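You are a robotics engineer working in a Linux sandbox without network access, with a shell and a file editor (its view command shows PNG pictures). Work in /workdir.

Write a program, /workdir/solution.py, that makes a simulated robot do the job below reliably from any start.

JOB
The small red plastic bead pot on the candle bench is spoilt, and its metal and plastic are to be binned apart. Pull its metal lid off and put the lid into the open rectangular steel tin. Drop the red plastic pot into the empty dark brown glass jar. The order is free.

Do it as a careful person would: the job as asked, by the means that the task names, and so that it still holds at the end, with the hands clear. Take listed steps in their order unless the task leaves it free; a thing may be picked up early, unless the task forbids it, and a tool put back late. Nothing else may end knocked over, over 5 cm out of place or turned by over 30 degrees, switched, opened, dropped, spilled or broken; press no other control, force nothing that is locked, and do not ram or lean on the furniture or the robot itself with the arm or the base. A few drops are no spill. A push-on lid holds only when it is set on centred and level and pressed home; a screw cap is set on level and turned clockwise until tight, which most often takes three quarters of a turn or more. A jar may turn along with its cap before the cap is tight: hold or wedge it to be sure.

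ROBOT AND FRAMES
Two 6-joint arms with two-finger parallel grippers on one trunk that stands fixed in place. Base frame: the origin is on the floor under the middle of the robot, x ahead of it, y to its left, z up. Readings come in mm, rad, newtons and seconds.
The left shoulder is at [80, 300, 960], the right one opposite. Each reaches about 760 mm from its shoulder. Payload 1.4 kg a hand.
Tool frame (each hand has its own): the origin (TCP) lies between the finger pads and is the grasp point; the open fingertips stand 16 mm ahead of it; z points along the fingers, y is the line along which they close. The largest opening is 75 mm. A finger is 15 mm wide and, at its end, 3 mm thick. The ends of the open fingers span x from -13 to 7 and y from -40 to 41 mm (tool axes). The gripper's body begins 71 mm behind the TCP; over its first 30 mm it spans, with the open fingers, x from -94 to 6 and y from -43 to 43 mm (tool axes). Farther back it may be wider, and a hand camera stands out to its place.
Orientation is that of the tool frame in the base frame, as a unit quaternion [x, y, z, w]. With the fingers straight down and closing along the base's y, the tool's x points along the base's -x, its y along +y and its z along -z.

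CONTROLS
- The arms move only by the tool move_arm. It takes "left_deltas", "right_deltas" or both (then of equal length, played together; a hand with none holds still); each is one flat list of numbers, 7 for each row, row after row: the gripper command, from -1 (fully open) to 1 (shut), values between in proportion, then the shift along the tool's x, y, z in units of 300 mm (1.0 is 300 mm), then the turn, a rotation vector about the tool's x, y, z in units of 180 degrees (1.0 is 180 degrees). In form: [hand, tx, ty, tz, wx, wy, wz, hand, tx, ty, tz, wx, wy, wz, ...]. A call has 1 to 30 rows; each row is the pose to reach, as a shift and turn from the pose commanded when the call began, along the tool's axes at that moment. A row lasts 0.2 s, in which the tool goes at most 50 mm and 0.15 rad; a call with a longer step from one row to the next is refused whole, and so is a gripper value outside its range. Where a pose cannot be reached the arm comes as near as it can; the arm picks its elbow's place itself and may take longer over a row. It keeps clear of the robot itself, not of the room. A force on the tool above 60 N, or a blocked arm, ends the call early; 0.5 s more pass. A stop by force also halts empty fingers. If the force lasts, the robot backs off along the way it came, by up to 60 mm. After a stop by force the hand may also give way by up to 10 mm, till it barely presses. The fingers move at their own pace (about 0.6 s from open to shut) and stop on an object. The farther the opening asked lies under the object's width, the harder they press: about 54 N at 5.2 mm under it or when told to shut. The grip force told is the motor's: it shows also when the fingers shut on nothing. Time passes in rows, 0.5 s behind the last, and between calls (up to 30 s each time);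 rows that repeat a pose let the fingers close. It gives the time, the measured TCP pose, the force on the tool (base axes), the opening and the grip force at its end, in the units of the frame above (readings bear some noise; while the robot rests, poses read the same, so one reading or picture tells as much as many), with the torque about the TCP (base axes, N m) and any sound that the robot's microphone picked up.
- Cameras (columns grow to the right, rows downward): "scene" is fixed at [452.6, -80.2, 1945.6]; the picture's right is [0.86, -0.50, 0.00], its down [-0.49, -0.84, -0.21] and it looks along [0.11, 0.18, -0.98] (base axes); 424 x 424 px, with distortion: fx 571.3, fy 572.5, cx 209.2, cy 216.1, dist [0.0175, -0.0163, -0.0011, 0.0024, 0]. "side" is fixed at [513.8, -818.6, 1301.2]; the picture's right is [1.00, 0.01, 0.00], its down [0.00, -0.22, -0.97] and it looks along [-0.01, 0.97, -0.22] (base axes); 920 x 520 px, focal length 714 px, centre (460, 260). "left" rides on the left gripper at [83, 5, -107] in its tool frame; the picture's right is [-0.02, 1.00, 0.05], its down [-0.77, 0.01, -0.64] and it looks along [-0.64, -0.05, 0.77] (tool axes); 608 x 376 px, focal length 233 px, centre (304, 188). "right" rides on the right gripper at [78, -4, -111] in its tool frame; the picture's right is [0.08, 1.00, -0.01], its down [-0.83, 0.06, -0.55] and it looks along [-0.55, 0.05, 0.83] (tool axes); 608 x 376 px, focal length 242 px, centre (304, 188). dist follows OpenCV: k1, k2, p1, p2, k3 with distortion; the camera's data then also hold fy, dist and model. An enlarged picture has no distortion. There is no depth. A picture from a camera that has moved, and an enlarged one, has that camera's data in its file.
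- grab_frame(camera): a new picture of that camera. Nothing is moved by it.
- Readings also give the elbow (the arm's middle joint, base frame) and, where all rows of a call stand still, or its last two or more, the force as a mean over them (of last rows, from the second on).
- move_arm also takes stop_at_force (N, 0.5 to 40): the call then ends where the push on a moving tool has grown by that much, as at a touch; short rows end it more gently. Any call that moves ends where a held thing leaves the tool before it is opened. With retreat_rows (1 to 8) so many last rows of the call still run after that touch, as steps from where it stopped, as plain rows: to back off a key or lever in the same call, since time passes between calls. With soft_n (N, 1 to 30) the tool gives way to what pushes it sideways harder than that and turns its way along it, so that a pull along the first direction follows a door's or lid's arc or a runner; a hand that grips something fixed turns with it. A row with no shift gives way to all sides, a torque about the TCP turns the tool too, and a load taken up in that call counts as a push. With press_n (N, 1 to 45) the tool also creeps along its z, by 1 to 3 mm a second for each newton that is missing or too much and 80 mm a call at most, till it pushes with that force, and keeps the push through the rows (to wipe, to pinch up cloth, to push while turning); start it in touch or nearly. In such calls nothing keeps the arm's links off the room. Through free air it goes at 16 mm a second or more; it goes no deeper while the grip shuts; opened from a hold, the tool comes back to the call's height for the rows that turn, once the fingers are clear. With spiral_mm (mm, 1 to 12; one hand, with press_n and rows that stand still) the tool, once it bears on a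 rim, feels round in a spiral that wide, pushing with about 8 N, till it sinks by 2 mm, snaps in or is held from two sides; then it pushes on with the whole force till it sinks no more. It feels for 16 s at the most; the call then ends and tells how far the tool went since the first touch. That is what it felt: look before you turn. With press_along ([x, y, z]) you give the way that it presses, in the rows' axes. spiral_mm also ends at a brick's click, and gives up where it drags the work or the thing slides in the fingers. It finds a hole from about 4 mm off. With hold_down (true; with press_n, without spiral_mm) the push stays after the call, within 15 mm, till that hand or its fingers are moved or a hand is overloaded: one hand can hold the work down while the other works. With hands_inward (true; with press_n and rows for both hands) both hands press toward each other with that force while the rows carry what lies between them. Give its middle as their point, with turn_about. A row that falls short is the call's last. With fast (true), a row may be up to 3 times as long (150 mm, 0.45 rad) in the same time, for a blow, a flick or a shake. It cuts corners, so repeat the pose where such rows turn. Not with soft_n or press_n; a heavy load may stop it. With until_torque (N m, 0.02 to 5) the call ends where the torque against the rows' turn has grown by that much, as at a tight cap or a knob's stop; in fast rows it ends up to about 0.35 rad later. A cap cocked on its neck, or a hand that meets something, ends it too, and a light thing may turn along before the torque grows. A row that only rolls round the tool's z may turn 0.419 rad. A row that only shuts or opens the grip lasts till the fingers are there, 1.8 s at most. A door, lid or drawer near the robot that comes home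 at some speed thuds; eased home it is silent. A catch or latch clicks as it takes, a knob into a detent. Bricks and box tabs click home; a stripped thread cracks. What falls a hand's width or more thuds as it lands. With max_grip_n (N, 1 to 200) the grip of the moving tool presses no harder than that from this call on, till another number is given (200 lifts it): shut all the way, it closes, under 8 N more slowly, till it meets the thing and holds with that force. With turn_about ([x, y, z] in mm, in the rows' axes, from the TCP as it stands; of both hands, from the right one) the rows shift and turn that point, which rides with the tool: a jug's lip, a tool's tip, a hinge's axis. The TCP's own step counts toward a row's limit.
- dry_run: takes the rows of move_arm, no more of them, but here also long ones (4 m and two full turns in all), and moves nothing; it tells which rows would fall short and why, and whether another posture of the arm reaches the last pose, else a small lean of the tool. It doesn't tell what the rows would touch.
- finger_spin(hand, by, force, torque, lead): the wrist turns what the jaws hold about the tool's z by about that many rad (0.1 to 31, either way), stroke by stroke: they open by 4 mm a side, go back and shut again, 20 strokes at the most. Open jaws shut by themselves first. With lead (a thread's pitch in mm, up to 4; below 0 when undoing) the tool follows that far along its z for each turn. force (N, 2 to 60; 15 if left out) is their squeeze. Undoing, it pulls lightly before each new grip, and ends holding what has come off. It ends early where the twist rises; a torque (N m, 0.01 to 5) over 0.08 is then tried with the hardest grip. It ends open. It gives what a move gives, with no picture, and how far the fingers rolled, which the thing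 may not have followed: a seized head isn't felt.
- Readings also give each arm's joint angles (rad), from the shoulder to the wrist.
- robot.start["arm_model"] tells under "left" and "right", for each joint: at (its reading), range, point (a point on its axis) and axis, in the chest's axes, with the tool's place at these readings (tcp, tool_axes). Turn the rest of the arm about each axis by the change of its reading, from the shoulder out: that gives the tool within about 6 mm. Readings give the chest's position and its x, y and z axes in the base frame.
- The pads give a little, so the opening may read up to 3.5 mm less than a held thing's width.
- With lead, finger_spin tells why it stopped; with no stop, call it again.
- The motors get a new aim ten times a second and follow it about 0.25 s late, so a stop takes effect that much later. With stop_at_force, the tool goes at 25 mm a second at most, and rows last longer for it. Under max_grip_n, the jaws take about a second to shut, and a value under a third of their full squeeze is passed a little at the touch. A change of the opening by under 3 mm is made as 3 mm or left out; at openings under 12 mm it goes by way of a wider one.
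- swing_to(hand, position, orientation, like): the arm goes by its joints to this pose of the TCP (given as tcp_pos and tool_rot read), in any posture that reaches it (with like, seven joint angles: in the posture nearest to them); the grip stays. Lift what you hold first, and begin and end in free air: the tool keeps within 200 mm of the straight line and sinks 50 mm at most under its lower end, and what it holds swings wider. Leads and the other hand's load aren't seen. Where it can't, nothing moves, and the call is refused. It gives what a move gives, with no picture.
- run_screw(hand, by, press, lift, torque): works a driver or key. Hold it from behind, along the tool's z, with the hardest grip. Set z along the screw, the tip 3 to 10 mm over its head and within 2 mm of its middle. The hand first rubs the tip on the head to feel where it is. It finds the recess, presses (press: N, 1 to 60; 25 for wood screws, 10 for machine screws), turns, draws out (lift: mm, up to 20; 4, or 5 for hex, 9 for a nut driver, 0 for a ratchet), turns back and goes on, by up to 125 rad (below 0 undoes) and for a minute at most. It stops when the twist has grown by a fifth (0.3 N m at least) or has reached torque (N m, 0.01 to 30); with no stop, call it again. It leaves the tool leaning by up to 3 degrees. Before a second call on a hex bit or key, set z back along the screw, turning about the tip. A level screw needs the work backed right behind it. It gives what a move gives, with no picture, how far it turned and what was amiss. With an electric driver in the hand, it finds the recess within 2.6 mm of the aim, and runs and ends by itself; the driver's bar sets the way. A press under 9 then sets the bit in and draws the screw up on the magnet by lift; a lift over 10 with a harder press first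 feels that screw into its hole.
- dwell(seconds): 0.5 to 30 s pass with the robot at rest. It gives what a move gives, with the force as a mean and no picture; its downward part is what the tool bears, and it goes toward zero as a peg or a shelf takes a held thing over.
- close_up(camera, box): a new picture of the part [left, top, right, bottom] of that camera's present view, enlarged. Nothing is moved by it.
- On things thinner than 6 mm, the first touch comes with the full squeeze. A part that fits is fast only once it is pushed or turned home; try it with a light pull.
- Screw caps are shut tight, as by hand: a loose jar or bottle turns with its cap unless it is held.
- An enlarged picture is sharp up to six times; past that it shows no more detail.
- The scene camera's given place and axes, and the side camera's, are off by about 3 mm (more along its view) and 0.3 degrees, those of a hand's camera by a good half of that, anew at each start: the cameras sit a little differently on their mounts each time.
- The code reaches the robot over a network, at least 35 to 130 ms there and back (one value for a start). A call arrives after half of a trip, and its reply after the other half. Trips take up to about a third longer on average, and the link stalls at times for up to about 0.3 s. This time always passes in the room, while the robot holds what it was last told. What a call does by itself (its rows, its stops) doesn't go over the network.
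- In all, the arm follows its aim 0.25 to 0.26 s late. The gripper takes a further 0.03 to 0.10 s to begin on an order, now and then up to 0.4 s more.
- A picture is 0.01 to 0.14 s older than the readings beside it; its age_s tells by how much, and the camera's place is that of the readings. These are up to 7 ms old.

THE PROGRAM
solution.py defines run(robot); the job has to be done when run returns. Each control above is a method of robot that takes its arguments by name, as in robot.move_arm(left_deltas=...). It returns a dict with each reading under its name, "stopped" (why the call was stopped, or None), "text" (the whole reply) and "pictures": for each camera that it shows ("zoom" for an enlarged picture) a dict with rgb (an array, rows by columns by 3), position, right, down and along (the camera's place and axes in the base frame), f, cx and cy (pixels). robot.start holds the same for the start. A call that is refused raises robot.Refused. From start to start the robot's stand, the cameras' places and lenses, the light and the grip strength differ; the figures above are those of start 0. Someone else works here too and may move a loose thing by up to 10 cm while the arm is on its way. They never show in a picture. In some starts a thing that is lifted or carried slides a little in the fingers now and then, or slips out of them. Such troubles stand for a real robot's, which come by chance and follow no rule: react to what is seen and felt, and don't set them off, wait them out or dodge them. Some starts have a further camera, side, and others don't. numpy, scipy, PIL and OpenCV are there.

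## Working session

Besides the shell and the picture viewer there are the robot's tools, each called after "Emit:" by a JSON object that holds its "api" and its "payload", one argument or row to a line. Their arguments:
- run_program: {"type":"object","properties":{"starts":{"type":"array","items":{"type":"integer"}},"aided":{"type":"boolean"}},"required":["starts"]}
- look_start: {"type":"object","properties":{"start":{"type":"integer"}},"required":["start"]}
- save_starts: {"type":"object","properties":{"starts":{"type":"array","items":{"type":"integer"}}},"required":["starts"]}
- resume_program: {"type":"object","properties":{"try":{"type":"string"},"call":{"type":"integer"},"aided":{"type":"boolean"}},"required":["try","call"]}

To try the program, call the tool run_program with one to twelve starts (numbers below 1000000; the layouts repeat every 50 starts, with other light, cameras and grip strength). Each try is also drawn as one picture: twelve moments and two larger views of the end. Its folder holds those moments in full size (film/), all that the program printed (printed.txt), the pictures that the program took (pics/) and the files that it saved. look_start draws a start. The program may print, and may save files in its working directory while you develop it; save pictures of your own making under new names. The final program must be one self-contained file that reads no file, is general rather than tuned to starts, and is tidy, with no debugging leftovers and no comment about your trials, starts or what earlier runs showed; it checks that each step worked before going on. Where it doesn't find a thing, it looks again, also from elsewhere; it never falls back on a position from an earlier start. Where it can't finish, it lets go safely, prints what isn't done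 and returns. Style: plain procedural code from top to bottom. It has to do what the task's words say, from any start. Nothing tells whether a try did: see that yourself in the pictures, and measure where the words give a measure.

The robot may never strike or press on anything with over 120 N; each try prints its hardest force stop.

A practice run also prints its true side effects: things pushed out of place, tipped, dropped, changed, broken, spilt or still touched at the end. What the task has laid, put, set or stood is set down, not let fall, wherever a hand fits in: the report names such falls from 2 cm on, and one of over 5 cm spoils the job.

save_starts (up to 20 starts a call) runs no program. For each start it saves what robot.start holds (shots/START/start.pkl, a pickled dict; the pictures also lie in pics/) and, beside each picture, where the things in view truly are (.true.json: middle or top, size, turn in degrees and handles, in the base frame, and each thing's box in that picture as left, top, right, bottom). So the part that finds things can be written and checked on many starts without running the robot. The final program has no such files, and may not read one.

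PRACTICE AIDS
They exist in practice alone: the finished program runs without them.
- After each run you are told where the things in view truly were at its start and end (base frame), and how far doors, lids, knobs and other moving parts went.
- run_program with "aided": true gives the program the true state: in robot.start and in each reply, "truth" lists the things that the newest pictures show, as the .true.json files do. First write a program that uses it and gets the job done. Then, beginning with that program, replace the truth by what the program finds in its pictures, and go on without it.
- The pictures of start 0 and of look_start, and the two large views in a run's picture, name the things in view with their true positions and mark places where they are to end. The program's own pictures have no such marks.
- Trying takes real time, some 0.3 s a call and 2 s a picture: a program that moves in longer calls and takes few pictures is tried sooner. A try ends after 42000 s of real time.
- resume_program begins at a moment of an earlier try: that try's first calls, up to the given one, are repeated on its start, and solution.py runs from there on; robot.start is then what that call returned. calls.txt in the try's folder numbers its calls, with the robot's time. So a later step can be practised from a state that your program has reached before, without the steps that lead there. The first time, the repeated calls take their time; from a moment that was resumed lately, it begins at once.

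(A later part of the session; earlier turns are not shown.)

```bash
cd /workdir && cat src/c_scene.py src/d_hands.py
```

```text
# ---------------------------------------------------------------- what the scene camera sees

def ring(middle, radius, count=48):
    """Points and tangents of a level circle."""
    out = np.array([level(heading) for heading in np.arange(count) * 360 / count + 3])
    return middle + radius * out, np.cross(UP, out)


def blobs(view, image, height, inner, outer):
    """Places at a height, best first, where a disc is higher in an image than a ring round it."""
    places = grid(np.arange(360, 900, 3.0), np.arange(-540, 540, 3.0), [height]).reshape(180, 360, 3)
    pixels = project(view, places)
    plan = cv2.GaussianBlur(sample(image, pixels), (0, 0), 0.6)
    size = 2 * round(inner / 3) + 1
    disc = cv2.getStructuringElement(cv2.MORPH_ELLIPSE, (size, size))
    around = [np.roll(plan, np.round(step[:2] / 3).astype(int), (0, 1)) for step in ring(0, outer, 16)[0]]
    score = (cv2.filter2D(plan, -1, disc / disc.sum()) - np.percentile(around, 80, axis=0)) * in_view(view, pixels)
    peaks = (score == ndimage.maximum_filter(score, 15)) & (score > 0.03)
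    return places[peaks][np.argsort(-score[peaks])]


def see_ring(robot, guess, radius, spread, look, least, height_doubt=0.01):
    """Find a level circle near a guess in a close-up of the scene. Gives its middle or None."""
    view = enlarged(robot, "scene", robot.start["pictures"]["scene"], guess, radius + spread + 8)
    if view is None:
        return None
    image = look(view)
    steps = np.arange(-spread, spread + 0.1, 0.8)
    shifts = grid(steps, steps, [0])
    points, tangents = ring(guess, radius)
    score = edge_scores(view, image, points + shifts[:, None], tangents, 0.6, 0.1).mean(axis=1)
    middle, share = fit_edges(view, image, lambda x: ring(x, radius, 96), guess + shifts[score.argmax()],
                              [50, 50, height_doubt], [1.5, 1, 0.8, 0.6])
    return middle if score.max() > 0.33 and (score.max() + share) / 2 > least else None


def find_jar(robot, height, height_doubt=0.01):
    """The middle of the jar's dark mouth, which lies at about this height, or None."""
    view = picture(robot, "scene")
    for guess in blobs(view, darkness(view), height, 28, 62)[:3]:
        mouth = see_ring(robot, guess, MOUTH_RADIUS, 20, darkness, 0.55, height_doubt)
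        if mouth is not None:
            return mouth
    return None


def pot_in_jar(robot, bench):
    """Whether red shows in the jar's mouth."""
    mouth = find_jar(robot, bench["height"] + JAR_HEIGHT)
    mouth = bench["jar"] if mouth is None else mouth
    view = enlarged(robot, "scene", robot.start["pictures"]["scene"], mouth, 50)
    inside = np.vstack([ring(mouth, radius, 2 * radius)[0] for radius in range(3, 28, 3)])
    return view is not None and np.percentile(sample(redness(view), project(view, inside)), 88) > 0.085


def find_lid(robot, bench, height, height_doubt=0.01):
    """The middle of the lid's top, which lies at about this height, or None."""
    view = picture(robot, "scene")
    guesses = blobs(view, -darkness(view), height, 11, 21)
    off_jar = np.linalg.norm((guesses - bench["jar"])[:, :2], axis=1) > 55
    grey = sample(redness(view), project(view, guesses))[:, 0] < 0.12
    for guess in guesses[off_jar & grey & (inset(bench, guesses) > 5) & (guesses[:, 1] < 150)][:6]:
        top = see_ring(robot, guess, LID_TOP_RADIUS, 20, detail, 0.65, height_doubt)
        if top is not None:
            return top
    return None


def inset(bench, places):
    """How far places lie behind the bench's front edge."""
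    return places @ level(bench["heading"]) - bench["edge"]


def place(bench, behind, y, above):
    """The place at about this y that lies so far behind the bench's edge and above its top."""
    p = np.array([bench["edge"], y, bench["height"] + above])
    return p + (behind - inset(bench, p)) * level(bench["heading"])


def find_edge(robot, height):
    """The heading across the front edge of a top of this height, and how far off that edge is; or None."""
    view = picture(robot, "scene")
    image = detail(view)
    edges, headings = np.arange(620, 340, -1.5), np.arange(-20, 20.1, 0.5)
    score = []
    for heading in headings:
        along = level(heading + 90)
        points = height * UP + edges[:, None, None] * level(heading) + np.linspace(-220, 220, 60)[:, None] * along
        score.append(edge_scores(view, image, points, along, 0.5, 0.2).mean(axis=1))
    best = np.max(score, axis=1).argmax()
    lines = score[best]
    return {"heading": headings[best], "edge": edges[np.argmax(lines > 0.8 * lines.max())]} if lines.max() > 0.25 else None


def find_bench(robot, lid_needed):
    """The bench's front edge, its height, which the seen sizes of jar and lid give, and the jar's place; or None."""
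    mouth = find_jar(robot, robot.start["chest position"][2], 100)
    bench = None if mouth is None else find_edge(robot, mouth[2] - JAR_HEIGHT)
    if bench is None:
        return None
    bench["jar"], bench["height"] = mouth, mouth[2] - JAR_HEIGHT
    top = find_lid(robot, bench, bench["height"] + POT_HEIGHT + LID_HEIGHT, 100)
    if top is None:
        return None if lid_needed else bench
    bench["height"] = (bench["height"] + top[2] - POT_HEIGHT - LID_HEIGHT) / 2
    bench.update(find_edge(robot, bench["height"]) or {})
    return bench


# ---------------------------------------------------------------- what the hands see

def finger_shape():
    """The edges of the open fingers that a hand's camera sees, in tool axes."""
    z = np.linspace(10, -35, 16)
    outer = np.column_stack([8.1 - 0.07 * z, np.interp(-z, [-10, 16, 35], [39.9, 43.0, 49.4]), z])
    z = np.linspace(13, -23, 13)
    inner = np.column_stack([0.85 * z - 20.6, np.interp(-z, [-1, 26], [38.25, 39.6]), z])
    curves = [curve * [1, side, 1] for curve in (outer, inner) for side in (-1, 1)]
    return np.vstack(curves), unit(np.vstack([np.gradient(curve, axis=0) for curve in curves]))


def find_mount(arm):
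    """Measure, from the open fingers in its picture, how the hand's camera sits on its bracket."""
    view = arm["robot"].start["pictures"][arm["side"]]
    arm["camera"] = ((view["position"] - arm["tcp"]) @ arm["tool"],
                     np.array([view["right"], view["down"], view["along"]]) @ arm["tool"])
    lowest = ray(view, (view["cx"], 0)) @ arm["tool"]
    arm["blind"] = np.degrees(np.arctan2(-lowest[0], lowest[2]))    # how far above the fingers' line its view begins
    points, tangents = finger_shape()
    points, tangents = arm["tcp"] + points @ arm["tool"].T, tangents @ arm["tool"].T
    image = shades(view, 0.7)
    shifts = grid(*[np.arange(-6, 6.1, 1.0)] * 3)
    score = np.minimum(contrast(image, *outline(view, points + shifts[:, None], tangents)), 0.3).mean(axis=1)
    shift, share = fit_edges(view, image, lambda x: (points + x, tangents), shifts[score.argmax()], [3, 3, 3], [1, 0.6])
    if share > 0.5:
        arm["mount"] = -shift @ arm["tool"]


def axis_of(x):
    """The axis of a round thing whose pose is its middle and its lean along x and y in percent."""
    return unit(np.array([x[3], x[4], 100.0]))


def pot_shape(view, x):
    """The outline of what is red of the pot, under its lid or seen from below."""
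    middle, axis = x[:3], axis_of(x)
    away = view["position"] - middle
    above = away @ axis
    front = unit(away - above * axis)
    limb = np.arccos(min(POT_RADIUS / (away @ front), 0.9))
    arc, from_below = np.linspace(-0.93, 0.93, 22) * limb, above < -POT_HEIGHT / 2
    angles = np.r_[[-limb] * 14, [limb] * 14, arc + np.pi * from_below, arc][:, None]
    heights = np.r_[np.tile(np.linspace(-17, 15, 14), 2), [-POT_HEIGHT / 2] * 22, [POT_HEIGHT / 2] * 22][:, None]
    radii = np.r_[[POT_RADIUS] * 50, [LID_RADIUS if above > POT_HEIGHT / 2 else POT_RADIUS] * 22][:, None]
    out = np.cos(angles) * front + np.sin(angles) * np.cross(axis, front)
    around = np.cross(axis, out)
    tangents = np.vstack([[-axis] * 14, [axis] * 14, (-1 if from_below else 1) * around[28:50], -around[50:]])
    return middle + radii * out + heights * axis, tangents


def see_round(arm, guess, spread, shape, look, cap, below, reach, least_score, least_share):
    """Find an upright round thing near a guess in the hand's camera. Gives its pose (see axis_of) or None."""
    view = hand_view(arm)
    image = look(view)
    sight = unit(guess - view["position"])
    across = unit(np.cross(sight, UP))
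    steps = np.arange(-spread, spread + 1, 2.0)
    shifts = grid(steps, steps, steps[::3]) @ np.array([across, np.cross(across, sight), sight])
    points, tangents = shape(view, np.r_[guess, 0, 0])
    score = edge_scores(view, image, points[::2] + shifts[:, None], tangents[::2], 1.5, cap).mean(axis=1)
    x = np.r_[guess + shifts[score.argmax()], 0, 0]
    x, _ = fit_edges(view, image, lambda x: shape(view, x), x, [30, 30, 30, 10, 10], [5, 3, 1.5, 1])
    close = enlarged(arm["robot"], arm["side"], view, x[:3] - below * UP, reach) if score.max() > least_score else None
    if close is None:
        return None
    close = corrected(arm, close)
    x, share = fit_edges(close, look(close), lambda x: shape(close, x), x, [30, 30, 30, 15, 15], [3, 1.5, 1, 0.6])
    return x if share > least_share else None


def see_pot(arm, guess, spread):
    return see_round(arm, guess, spread, pot_shape, redness, cap=0.2, below=0, reach=42, least_score=0.2, least_share=0.45)


def see_load(arm):
    """Measure how far the pot has slid down in a hand that took it level. True if it was seen."""
    view = hand_view(arm)
    p, R = true_pose(arm)
    axis = R @ tool_axes(0, arm["load tilt"])[2]
    loads = POT_IN_HAND + grid(np.arange(-12, 40, 1.5), [0], np.arange(-6, 18, 1.5))
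    outlines = [pot_shape(view, np.r_[p + R @ load, 100 * axis[:2] / axis[2]]) for load in loads]
    score = edge_scores(view, redness(view), *np.swapaxes(outlines, 0, 1), 1, 0.1).mean(axis=1)
    if score.max() < 0.25:
        return False
    camera = (view["position"] - p) @ R
    sight = loads[score.argmax()] - camera
    arm["load"] = (camera + sight * (arm["load"][2] - camera[2]) / sight[2]) * [1, 0, 1]
    return True


def jar_shape(view, x):
    """The outline of the jar, whose pose is the middle of its mouth and its lean."""
    mouth, axis = x[:3], axis_of(x)
    away = view["position"] - mouth
    above = away @ axis
    front = unit(away - above * axis)
    heights = np.tile(np.r_[np.linspace(-60, -27, 12), np.linspace(-24, -13, 8), -4.5, -4], 2)
    radii = np.interp(heights, *JAR_PROFILE)
    slopes = np.interp(heights + 0.5, *JAR_PROFILE) - np.interp(heights - 0.5, *JAR_PROFILE)
    sides = np.repeat([-1, 1], len(heights) // 2)
    limbs = sides * np.arccos(np.clip((radii + slopes * (above - heights)) / (away @ front), -1, 1))
    angles = np.r_[limbs, np.linspace(-1.1, 1.1, 20) + np.pi * (above > 0)][:, None]
    out = np.cos(angles) * front + np.sin(angles) * np.cross(axis, front)
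    tangents = np.vstack([sides[:, None] * (axis + slopes[:, None] * out[:-20]), np.sign(above) * np.cross(axis, out[-20:])])
    return mouth + np.r_[radii, [33.5] * 20][:, None] * out + np.r_[heights, [0] * 20][:, None] * axis, tangents


def see_jar(arm, guess, spread, share=0.5):
    """Find the jar's mouth near a guess in the hand's camera. Gives its pose or None."""
    return see_round(arm, guess, spread, jar_shape, darkness, cap=0.4, below=28, reach=62, least_score=0.65, least_share=share)


def watch(arm, point):
    """The fine pattern that a resting hand's camera sees round a point, as a unit vector."""
    view = corrected(arm, arm["robot"].start["pictures"][arm["side"]])
    close = enlarged(arm["robot"], arm["side"], view, point, 36) or picture(arm["robot"], arm["side"])
    return unit(np.clip(shades(close, 3) - shades(close, 12), -0.08, 0.08).ravel())


def tin_shape(view, x):
    """The tin's rim and its two outermost corners; its pose is the rim's middle, its lean and its heading."""
    axis = axis_of(x)
    across = unit(np.cross(axis, level(x[5])))
    frame = np.array([np.cross(across, axis), across, axis])
    a, b = TIN_HALF - [1.0, 1.8]
    run = np.linspace(-0.82, 0.82, 14)
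    points = [[a * s, b * t, 0] for t in (-1, 1) for s in run] + [[a * t, b * s, 0] for t in (-1, 1) for s in run]
    arcs = np.array([level(quarter + step) for quarter in range(0, 360, 90) for step in (20, 45, 70)])
    points += [*(np.sign(arcs) * np.r_[TIN_HALF - TIN_CORNER, 0] + (TIN_CORNER - 1.6) * arcs)]
    camera = frame @ (view["position"] - x[:3])
    corners = grid([-1, 1], [-1, 1], [0]) * np.r_[TIN_HALF - TIN_CORNER, 0]
    sights = unit((corners - camera) * [1, 1, 0])
    for side in (-1, 1):
        outermost = np.argmax(side * sights @ np.cross(camera, UP))
        limb = corners[outermost] + side * (TIN_CORNER - 0.5) * np.cross(UP, sights[outermost])
        points += [limb - depth * UP for depth in np.linspace(5, 44, 8)]
    tangents = np.vstack([np.repeat(np.eye(3)[:2], 28, axis=0), np.cross(UP, arcs), [UP] * 16])
    return x[:3] + np.array(points) @ frame, tangents @ frame


def best_fit(view, shape, places, headings, blur, apart):
    """Of a thing's outlines at these places and headings, refine the likeliest. Gives the best pose and its score."""
    image, sharp = shades(view), shades(view, 0.7) - shades(view, 2.5)
    middle = places.mean(axis=0)
    poses, scores = [], []
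    for heading in headings:
        points, tangents = shape(view, np.r_[middle, 0, 0, heading])
        scores.append(edge_scores(view, image, points[::2] - middle + places[:, None], tangents[::2], blur, 0.2, True).mean(axis=1))
        poses.append(np.hstack([places, np.tile([0, 0, heading], (len(places), 1))]))
    poses, fits = np.vstack(poses)[np.argsort(-np.hstack(scores))], []
    while len(poses) and len(fits) < 14:
        x, _ = fit_edges(view, sharp, lambda x: shape(view, x), poses[0], [20, 20, 8, 2, 2, 10], [4, 2.5, 1.5, 1, 0.7])
        fits.append((x, np.max([edge_scores(view, sharp, shape(view, x)[0] + slack, shape(view, x)[1], 0.5, 0.1, True)
                                for slack in 0.5 * np.vstack([np.eye(3), -np.eye(3)])], axis=0).mean()))
        poses = poses[np.linalg.norm(poses - poses[0], axis=1) > apart]
    return max(fits, key=lambda fit: fit[1])


def close_fit(arm, view, shape, top, below, headings):
    """Fit a thing whose top was roughly seen there in a close-up of the hand's camera. Gives its pose and a score."""
    close = enlarged(arm["robot"], arm["side"], view, top - below * UP, 62)
    if close is None:
        return None, 0
    close = corrected(arm, close)
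    steps = np.arange(-12, 13, 2.0)
    places = top + grid(steps, steps, 2 * steps[::3]) @ np.array([view["right"], view["down"], unit(top - view["position"])])
    return best_fit(close, shape, places, headings, 0.6 * scale(close, top), 6)


def see_tin(arm, near, spread):
    """Find the tin in the hand's camera, with its rim within spread of a place. Gives its pose or None."""
    view = hand_view(arm)
    foot = np.r_[view["position"][:2], near[2]]
    bearings = np.array([level(heading) for heading in heading_of(view["along"]) + np.arange(-48, 48, 0.7)])
    places = (foot + np.geomspace(110, 520, 80)[:, None, None] * bearings).reshape(-1, 3)
    places = np.vstack([near, places[np.linalg.norm(places - near, axis=1) < spread]])
    x, _ = best_fit(view, tin_shape, places, range(-90, 90, 8), 1.2, 20)
    x, score = close_fit(arm, view, tin_shape, x[:3], 18, x[5] + grid([0, 90], [-6, -3, 0, 3, 6]).sum(axis=1))
    return x if score > 0.72 else None


def lid_shape(view, x):
    """The near edges of the lid lying flat, whose pose begins with the middle of its top."""
    out = np.array([level(heading_of(view["position"] - x[:3]) + turn) for turn in np.linspace(-100, 100, 40)])
    foot = out[4:-4:2]
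    points = x[:3] + np.vstack([LID_TOP_RADIUS * out, LID_RADIUS * foot - LID_HEIGHT * UP])
    return points, np.cross(UP, np.vstack([out, foot]))


def see_lid(arm, near, spread):
    """Find the loose lid in the hand's camera by its pale label and its edges. Gives its middle or None."""
    view = hand_view(arm)
    labels = blobs(view, -darkness(view), near[2] + LID_HEIGHT / 2, 11, 21)
    for label in labels[np.linalg.norm(labels - near, axis=1) < spread][:3]:
        x, score = close_fit(arm, view, lid_shape, label, 0, [0])
        if score > 0.62:
            inside, around = (np.median(sample(darkness(view), project(view, ring(x[:3], r)[0]))) for r in (6, 30))
            if around - inside > 0.3:
                return x[:3] - LID_HEIGHT / 2 * UP
    return None


def see_red_patch(view, bench):
    """The middle of the pot, however it lies on the bench, from its red patch in any picture; or None."""
    red = cv2.morphologyEx((redness(view) > 0.1).astype(np.uint8), cv2.MORPH_OPEN, np.ones((3, 3)))
    _, _, boxes, centres = cv2.connectedComponentsWithStats(red)
    for area, centre in zip(boxes[1:, cv2.CC_STAT_AREA], centres[1:]):
        sight = ray(view, centre + 0.5)
        middle = view["position"] + sight * (bench["height"] + POT_RADIUS - view["position"][2]) / min(sight[2], -0.01)
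        size = area * (sight @ view["along"]) / scale(view, middle) ** 2
        off_jar = np.linalg.norm((middle - bench["jar"])[:2]) > 55 and middle[1] < bench["jar"][1] + 200
        if 1000 < size < 3400 and 0 < inset(bench, middle) < 340 and off_jar:
            return middle
    return None


def learn(arm, seen, middle, lean_doubt=0.006):
    """Correct the arm's errors so that a thing seen with this pose stands upright at middle."""
    p, _, J = kinematics(arm, arm["q"] + arm["error"][:6])
    lever, axis = seen[:3] - p - arm["error"][6:], axis_of(seen)
    H = np.block([[J[:3] + np.cross(J[3:].T, lever).T, np.eye(3)],
                  [np.cross(J[3:].T, axis).T[:2], np.zeros((2, 3))]])
    doubt = arm["doubt"] + np.diag(np.r_[[0.002] * 6, 1, 1, 1] ** 2)
    noise = [0.5, 0.5, 0.4, lean_doubt, lean_doubt]
    arm["error"], arm["doubt"] = kalman(arm["error"], doubt, H, np.r_[middle - seen[:3], -axis[:2]], noise)
```

```bash
cd /workdir && cat src/e_job.py
```

```text
# ---------------------------------------------------------------- handling

def hang(tilt):
    """How far the hand's camera hangs under the TCP."""
    return 110 * np.sin(np.radians(tilt)) - 100 * np.cos(np.radians(tilt))


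def tilt_of(R):
    return np.degrees(np.arccos(np.clip(-R[2, 2], -1, 1)))


def outward(arm, p):
    """The heading from the arm's shoulder to a place."""
    return heading_of(p - arm["point"][0])


def reaches(arm, p, R):
    return solve(arm, p, R)[1] < 1


def least_tilt(arm, p, heading, tilt):
    """The least tilt, from the given one up, at which the arm reaches a place."""
    while tilt < 90 and not reaches(arm, p, tool_axes(heading, tilt)):
        tilt += 2
    return tilt


def go(arm, p, heading, tilt, pace=25):
    return move(arm, p, tool_axes(heading, least_tilt(arm, p, heading, tilt)), pace)


def rise(arm, bench, above):
    """Lift the tool straight up until it is so far above the bench, also if it loses its load on the way."""
    for _ in range(2):
        p, R = true_pose(arm)
        if p[2] < bench["height"] + above - 10:
            go(arm, np.r_[p[:2], bench["height"] + above], heading_of(R[:, 1]) - 90, tilt_of(R), 12)


def descend(arm, p, heading, tilt, stages):
    """Come down on a place by way of these heights above it. False as soon as something holds the hand up."""
    for above in stages:
        if above == stages[0] or true_pose(arm)[0][2] > p[2] + above + 2:
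            if not go(arm, p + above * UP, heading, tilt, 5 + above / 4) or true_pose(arm)[0][2] > p[2] + above + 12:
                return False
    return True


def park(arm, bench):
    rise(arm, bench, 115)
    go(arm, place(bench, -50, 1.1 * arm["point"][0, 1], 120), 0, 35)


def holds(arm):
    return arm["width"] == 0 and arm["opening"] > 6


def take(arm, middle):
    """Shut the fingers on a thing and note how it sits in them. True if they hold something of its width."""
    p, R = true_pose(arm)
    arm["load"], arm["load tilt"] = (middle - p) @ R * [1, 0, 1], tilt_of(R)
    grip(arm, 0, max_grip_n=GRIP_FORCE)
    return 35 < arm["opening"] < 52


def pick_pose(arm, bench, middle, twist=0):
    """The tool's place, heading and tilt for taking a thing off the bench, or None if it is out of reach."""
    at_edge = inset(bench, middle) < EDGE_ZONE
    heading = outward(arm, middle) + twist
    if at_edge:
        heading = np.clip(heading, bench["heading"] - 30, bench["heading"] + 30)
    p = middle - 5 * level(heading) + 8 * UP
    tilt = least_tilt(arm, p, heading, LID_TILT)
    return (p, heading, tilt) if tilt < 90 and (at_edge or hang(tilt) < p[2] - bench["height"]) else None


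def pick_up(arm, bench, middle, twist, look):
    """Take a loose part off the bench, after a closer look at it. True if the hand then holds it."""
    heading = outward(arm, middle)
    arm["width"] = OPEN
    middle = look(arm, middle) if go(arm, middle - 100 * level(heading) + 100 * UP, heading, 40) else None
    pose = None if middle is None else pick_pose(arm, bench, middle, twist)
    if pose is None:
        return False
    arm["width"] = 68
    if descend(arm, *pose, (85, 45, 30, 15, 0)) and not take(arm, middle):
        grip(arm, 68)
    rise(arm, bench, 100)
    return holds(arm)


def set_down(arm, bench, goal):
    """Set what the hand holds on the bench near its edge, with its middle at goal, and let go."""
    heading = np.clip(outward(arm, goal), bench["heading"] - 27, bench["heading"] + 27)
    p = goal - tool_axes(heading, arm["load tilt"]) @ arm["load"]
    for above, pace in ((max(true_pose(arm)[0][2] - p[2], 20), 20), (12, 10), (-3, 4)):
        if holds(arm):
            go(arm, p + above * UP, heading, arm["load tilt"], pace)
    grip(arm, OPEN)
    park(arm, bench)


def search(right, bench, look):
    """Look over the bench with the right hand's camera from one place after another, until look() finds something."""
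    rise(right, bench, 110)
    for behind, y, above, heading in LOOKOUTS:
        go(right, place(bench, behind, y, above), bench["heading"] + heading, 42)
        found = look()
        if found is not None:
            return found
    return None


# ---------------------------------------------------------------- getting the lid off

def sight(arm, middle, spread):
    """Look at the lidded pot and learn the arm's errors from it. False if it isn't within spread of its place."""
    seen = see_pot(arm, middle, spread)
    if seen is None or np.linalg.norm(seen[:3] - middle) > spread:
        return False
    learn(arm, seen, middle)
    return True


def face_pot(right, bench):
    """Find the lidded pot with the scene camera and the right hand's at once, or else with the hand's alone.

    Gives its middle or None.
    """
    robot = right["robot"]
    for heading in (35, 20, 50):
        top = find_lid(robot, bench, bench["height"] + POT_HEIGHT + LID_HEIGHT)
        if top is not None:
            middle = top - (POT_HEIGHT / 2 + LID_HEIGHT) * UP
            go(right, middle - 140 * level(heading) + 85 * UP, heading, 40)
            if see_ring(robot, top, LID_TOP_RADIUS, 4, detail, 0.55) is not None and sight(right, middle, 55):
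                return middle
        park(right, bench)
    guess = search(right, bench, lambda: see_red_patch(hand_view(right), bench))
    if guess is None:
        return None
    heading = outward(right, guess) + 10
    go(right, guess - 140 * level(heading) + 85 * UP, heading, 40)
    seen = see_pot(right, guess, 55)
    if seen is None:
        return None
    middle = np.r_[seen[:2], bench["height"] + POT_HEIGHT / 2]
    learn(right, seen, middle)
    return middle


def grip_lid(right, middle, heading):
    """Close the right hand on the lid of the standing pot, looking again as it comes nearer."""
    R = tool_axes(heading, least_tilt(right, middle + 70 * UP, heading, LID_TILT))
    lid = middle + (POT_HEIGHT + LID_HEIGHT) / 2 * UP
    grasp = lid - R @ LID_IN_HAND
    for offset, within in ((45 * UP - 25 * level(heading), 5), (22 * UP, 3), (0 * UP, 2)):
        if not (settle(right, grasp + offset, R, within, 5 * within) and sight(right, middle, 18)):
            return False
    off = abs((true_pose(right)[0] - grasp) @ R) > [2.5, 5, 2]
    return (not off.any() or settle(right, grasp, R, 2)) and take(right, lid)


def grip_pot(left, middle, heading):
    """Close the left hand low on the pot. The hand lies level, with its camera in front of the bench."""
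    R = tool_axes(heading, POT_TILT)
    grasp = middle - R @ POT_IN_HAND
    ahead = level(heading)
    left["width"] = 66
    for back, above, tilt, spread in ((262, 38, 70 - left["blind"], 55), (218, 13, 75 - left["blind"], 18)):
        p = middle - back * ahead + above * UP - tool_axes(heading, tilt) @ (left["camera"][0] * [1, 0, 1])
        if not (go(left, p, heading, tilt) and sight(left, middle, spread)):
            return False
    if not (move(left, grasp - 65 * ahead + 14 * UP, R, 12) and move(left, grasp - 25 * ahead + 5 * UP, R, 10)):
        return False
    return settle(left, grasp, R, 2.5, 8) and take(left, middle)


def pull(left, right, bench):
    """Pull the hands apart with a growing force until something gives. True if each then holds its part."""
    ramps = []
    for arm, sign in ((left, -1), (right, 1)):
        per_newton = sign * kinematics(arm, arm["q"])[2][2] / 1000 / STIFFNESS
        ramps.append((arm, [arm["aim"] + force * per_newton for force in range(35)]))
    gap = true_pose(right)[0][2] - true_pose(left)[0][2]
    for force in range(2, 35, 2):
        whole = play([(arm, aims[force - 1:force + 1]) for arm, aims in ramps])
        parted = true_pose(right)[0][2] - true_pose(left)[0][2] > gap + 18
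        if parted or not (whole and holds(left) and holds(right)):
            break
    if whole:
        play([(arm, aims[force - 2::-2]) for arm, aims in (ramps[:1] if parted else ramps)])
    if parted:
        rise(right, bench, 110)
    return true_pose(right)[0][2] - true_pose(left)[0][2] > gap + 32 and holds(left) and holds(right)


def take_apart(left, right, bench):
    """One try at getting the lid into the right hand and the pot into the left.

    The left hand can take the pot only near the bench's edge, so a pot that stands elsewhere is first brought there.
    """
    middle = face_pot(right, bench)
    if middle is None:
        return False
    heading = bench["heading"] - 27
    handy = inset(bench, middle) < EDGE_ZONE and abs(middle[1] - bench["station"][1]) < 35
    if handy and grip_lid(right, middle, heading + 85):
        rest = true_pose(right)
        if grip_pot(left, middle, heading) and pull(left, right, bench):
            return True
        grip(left, 66)
        move(left, true_pose(left)[0] - 70 * level(heading) + 10 * UP, pace=12)
        park(left, bench)
        if holds(right):
            move(right, *rest, 8)
    elif not handy and grip_lid(right, middle, outward(right, middle) + 10):
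        rise(right, bench, 115)
        set_down(right, bench, bench["station"] + (POT_HEIGHT + LID_HEIGHT / 2) * UP)
        return False
    grip(right, OPEN)
    park(right, bench)
    return False


# ---------------------------------------------------------------- the pot into the jar

def jar_by_hand(left, bench):
    """Look for the jar with the left hand's camera alone. Gives the middle of its mouth if the hand is facing it."""
    guess = bench["jar"]
    for near in [guess, *ring(guess, 70, 6)[0]]:
        seen = see_jar(left, near, 40)
        if seen is not None:
            bench["jar"] = seen[:3]
            return seen[:3] if np.linalg.norm(seen[:3] - guess) < 40 else None
    return None


def face_jar(left, right, bench):
    """Bring the pot beside the jar, with both hands' cameras looking at it. Gives the middle of its mouth or None."""
    robot, height = left["robot"], bench["height"] + JAR_HEIGHT
    mouth = find_jar(robot, height)
    guess = bench["jar"] = bench["jar"] if mouth is None else mouth
    aside = place(bench, 70, bench["station"][1] - 170, 100)
    heading = outward(left, guess) - 8
    beside = guess - 90 * level(heading) + 90 * level(heading - 90) + 45 * UP
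    go(right, aside, heading_of(guess - aside) - 38, LID_TILT)
    rise(left, bench, 115)
    if not (holds(left) and go(left, beside, heading, 60)):
        return None
    mouth = find_jar(robot, height)
    if mouth is None:
        return jar_by_hand(left, bench)
    seen = see_jar(left, mouth, 40) if np.linalg.norm(mouth - guess) < 20 else None
    if seen is None:
        return None
    learn(left, seen, mouth, 0.02)
    return mouth


def drop_pot(left, right, bench, mouth):
    """Centre the held pot over the jar's mouth and let it go, if the right hand's camera shows the jar unmoved."""
    jar = see_jar(right, mouth, 54, 0.3)
    belly = (mouth if jar is None else jar[:3]) - 0.6 * JAR_HEIGHT * UP
    before = watch(right, belly)
    heading = outward(left, mouth)
    upright = left["load tilt"] > POT_TILT - 5 and see_load(left)
    for tilt in range(max(50, round(left["load tilt"]) - 19), 92, 2):
        R = tool_axes(heading, tilt)
        over = np.r_[mouth[:2], bench["height"] + JAR_HEIGHT + 50] - R @ left["load"]
        over[2] = max(over[2], bench["height"] + hang(tilt) + 58)
        if reaches(left, over + 5 * level(heading), R):
            break
    for _ in range(4):
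        settle(left, over, R, 2.5, 20)
        if not holds(left):
            return
        upright = upright and see_load(left)
        p, axes = true_pose(left)
        middle = p + axes @ left["load"]
        top = middle + POT_HEIGHT / 2 * axes @ tool_axes(0, left["load tilt"])[2]
        seen = see_ring(left["robot"], top, POT_RADIUS - 0.7, 14, redness, 0.4) if upright else None
        miss = (middle - mouth + (0 if seen is None else seen - top)) * [1, 1, 0]
        if np.linalg.norm(miss) < 4:
            break
        over = np.r_[(p - miss)[:2], over[2]]
    if np.linalg.norm(miss) < 12 and watch(right, belly) @ before > 0.7:
        grip(left, 62)


def pot_on_sight_line(arm, bench, guess):
    """The point nearest to a guess on the line along which a hand's camera sees the bare pot, or None."""
    view = hand_view(arm)
    seen = see_red_patch(view, bench)
    if seen is None:
        return None
    line = unit(seen - view["position"])
    middle = view["position"] + line * ((guess - view["position"]) @ line)
    return middle if np.linalg.norm(middle - guess) < 25 else None


def fetch_pot(left, right, bench, twist):
    """Take the bare pot off the bench with the left hand, or have the right one bring it within its reach.

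    False if it is nowhere to be seen or out of both hands' reach.
    """
    robot = left["robot"]
    park(right, bench)
    middle = see_red_patch(picture(robot, "scene"), bench)
    if middle is None:
        middle = search(right, bench, lambda: see_red_patch(hand_view(right), bench))
        park(right, bench)
    able = [] if middle is None else [arm for arm in (left, right) if pick_pose(arm, bench, middle, twist)]
    if able and pick_up(able[0], bench, middle, twist, lambda arm, guess: pot_on_sight_line(arm, bench, guess)):
        if holds(right):
            set_down(right, bench, bench["station"] + POT_RADIUS * UP)
    return bool(able)


def bin_pot(left, right, bench):
    """Get the pot into the jar. If it is lost while the right hand holds the lid, it is left for later."""
    for twist in TWISTS:
        if not holds(left) and (holds(right) or not fetch_pot(left, right, bench, twist)):
            break
        if holds(left):
            mouth = face_jar(left, right, bench)
            if mouth is not None and holds(left):
                drop_pot(left, right, bench, mouth)
            back = place(bench, 60, true_pose(left)[0][1] + 40, 135)
            go(left, back, outward(left, back), 62)
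        if not holds(left):
            park(left, bench)
            if pot_in_jar(left["robot"], bench):
                return True
    if holds(left):
        set_down(left, bench, bench["station"] + POT_HEIGHT / 2 * UP)
    return pot_in_jar(left["robot"], bench)


# ---------------------------------------------------------------- the lid into the tin

def find_tin(right, bench):
    return search(right, bench, lambda: see_tin(right, place(bench, 190, -250, TIN_HEIGHT), 280))


def find_loose_lid(right, bench):
    """The middle of the lid if it lies on the bench, or None."""
    right["width"] = OPEN
    park(right, bench)
    top = find_lid(right["robot"], bench, bench["height"] + LID_HEIGHT)
    if top is not None:
        return top - LID_HEIGHT / 2 * UP
    return search(right, bench, lambda: see_lid(right, place(bench, 130, -220, LID_HEIGHT / 2), 300))


def lid_from_near(right, guess):
    middle = see_lid(right, guess, 110)
    return guess if middle is None else middle


def tin_pose(right, tin):
    """The lowest place in the tin at which the fingers can still open, with the hand's heading and tilt."""
    quarters = round((outward(right, tin[:3]) - tin[5]) / 90)
    heading, half = tin[5] + 90 * quarters, TIN_HALF[quarters % 2]
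    for tilt in range(LID_TILT, 70, 2):
        sin, cos = np.sin(np.radians(tilt)), np.cos(np.radians(tilt))
        depth = min(21 * cos - 9.6 * sin, TIN_HEIGHT - hang(tilt) - 8)
        behind = max((depth * sin + 10) / cos, 18)
        for along in ((behind - 30) / 2, behind + 9 - half):
            p = tin[:3] + along * level(heading) - depth * UP
            if reaches(right, p, tool_axes(heading, tilt)):
                return p, heading, tilt
    return p, heading, tilt


def face_tin(right, bench, back, above):
    """Look at the tin from so far short of it and above it, and note where it is. False if it isn't there."""
    p, heading, tilt = tin_pose(right, bench["tin"])
    tilt = max(tilt, 50)
    go(right, np.r_[p[:2], bench["tin"][2] + above + hang(tilt) / 2] - back * level(heading), heading, tilt)
    bench["tin"] = see_tin(right, bench["tin"][:3], 45)
    return bench["tin"] is not None


def put_lid(right, bench):
    """Lower the held lid into the tin and let it go. True if it left the fingers and the tin is still there."""
    if not (face_tin(right, bench, 90, 80) and face_tin(right, bench, 30, 55) and holds(right)):
        return False
    tin = bench["tin"]
    p, heading, tilt = tin_pose(right, tin)
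    inside = descend(right, p, heading, tilt, (34, 17, 7, 0)) and np.linalg.norm(true_pose(right)[0] - p) < 10
    for above in (4, 8, 12, 16) if inside else ():
        grip(right, 51)
        grip(right, 0)
        if not holds(right):
            break
        go(right, p + above * UP, heading, tilt, 5)
    rise(right, bench, 100)
    if not inside or holds(right):
        return False
    if not face_tin(right, bench, 60, 80):
        bench["tin"] = find_tin(right, bench)
    return bench["tin"] is not None and np.linalg.norm(bench["tin"][:2] - tin[:2]) < 30


def bin_lid(right, bench):
    """Get the lid into the tin, picking it up again if it is lost on the way."""
    for twist in TWISTS:
        if not holds(right):
            middle = find_loose_lid(right, bench)
            if middle is None:
                break
            if bench["tin"] is not None and np.linalg.norm((middle - bench["tin"][:3])[:2]) < 40:
                return True
            pick_up(right, bench, middle, twist, lid_from_near)
        if holds(right) and bench["tin"] is None:
            bench["tin"] = find_tin(right, bench)
        if holds(right) and bench["tin"] is not None and put_lid(right, bench):
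            return True
    if holds(right):
        set_down(right, bench, place(bench, 45, bench["station"][1] - 90, LID_HEIGHT))
    return False


# ---------------------------------------------------------------- the job

def run(robot):
    left, right = make_arm(robot, "left"), make_arm(robot, "right")
    bench = find_bench(robot, True)
    for arm in (left, right):
        find_mount(arm)
        move(arm, true_pose(arm)[0] + [-10, 0, 105])
        anchor(arm)
    for outwards, lid_needed in ((0, True), (70, True), (70, False)):
        if bench is None:
            move(left, true_pose(left)[0] + [-outwards / 2, outwards, 0])
            move(right, true_pose(right)[0] + [-outwards / 2, -outwards, 0])
            bench = find_bench(robot, lid_needed)
    middle = None if bench is None else face_pot(right, bench)
    if middle is None:
        print("Not done: the %s was not found, so nothing is binned." % ("jar" if bench is None else "pot"))
        return

    bench["station"] = place(bench, 52, np.clip(middle[1], *SHARED_REACH), 0)
    bench["tin"] = find_tin(right, bench)
    for _ in range(6):
        if take_apart(left, right, bench):
            break
        if see_red_patch(picture(robot, "scene"), bench) is not None and find_loose_lid(right, bench) is not None:
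            break
    else:
        park(right, bench)
        print("Not done: the lid is not off the pot, and neither is binned.")
        return

    pot_binned = bin_pot(left, right, bench)
    lid_binned = bin_lid(right, bench)
    pot_binned = pot_binned or bin_pot(left, right, bench)
    park(right, bench)
    if not pot_binned:
        print("Not done: the pot was not seen in the jar.")
    if not lid_binned:
        print("Not done: the lid is not known to be in the tin.")
    if pot_binned and lid_binned:
        print("Done: the lid is in the tin and the pot is in the jar.")
```

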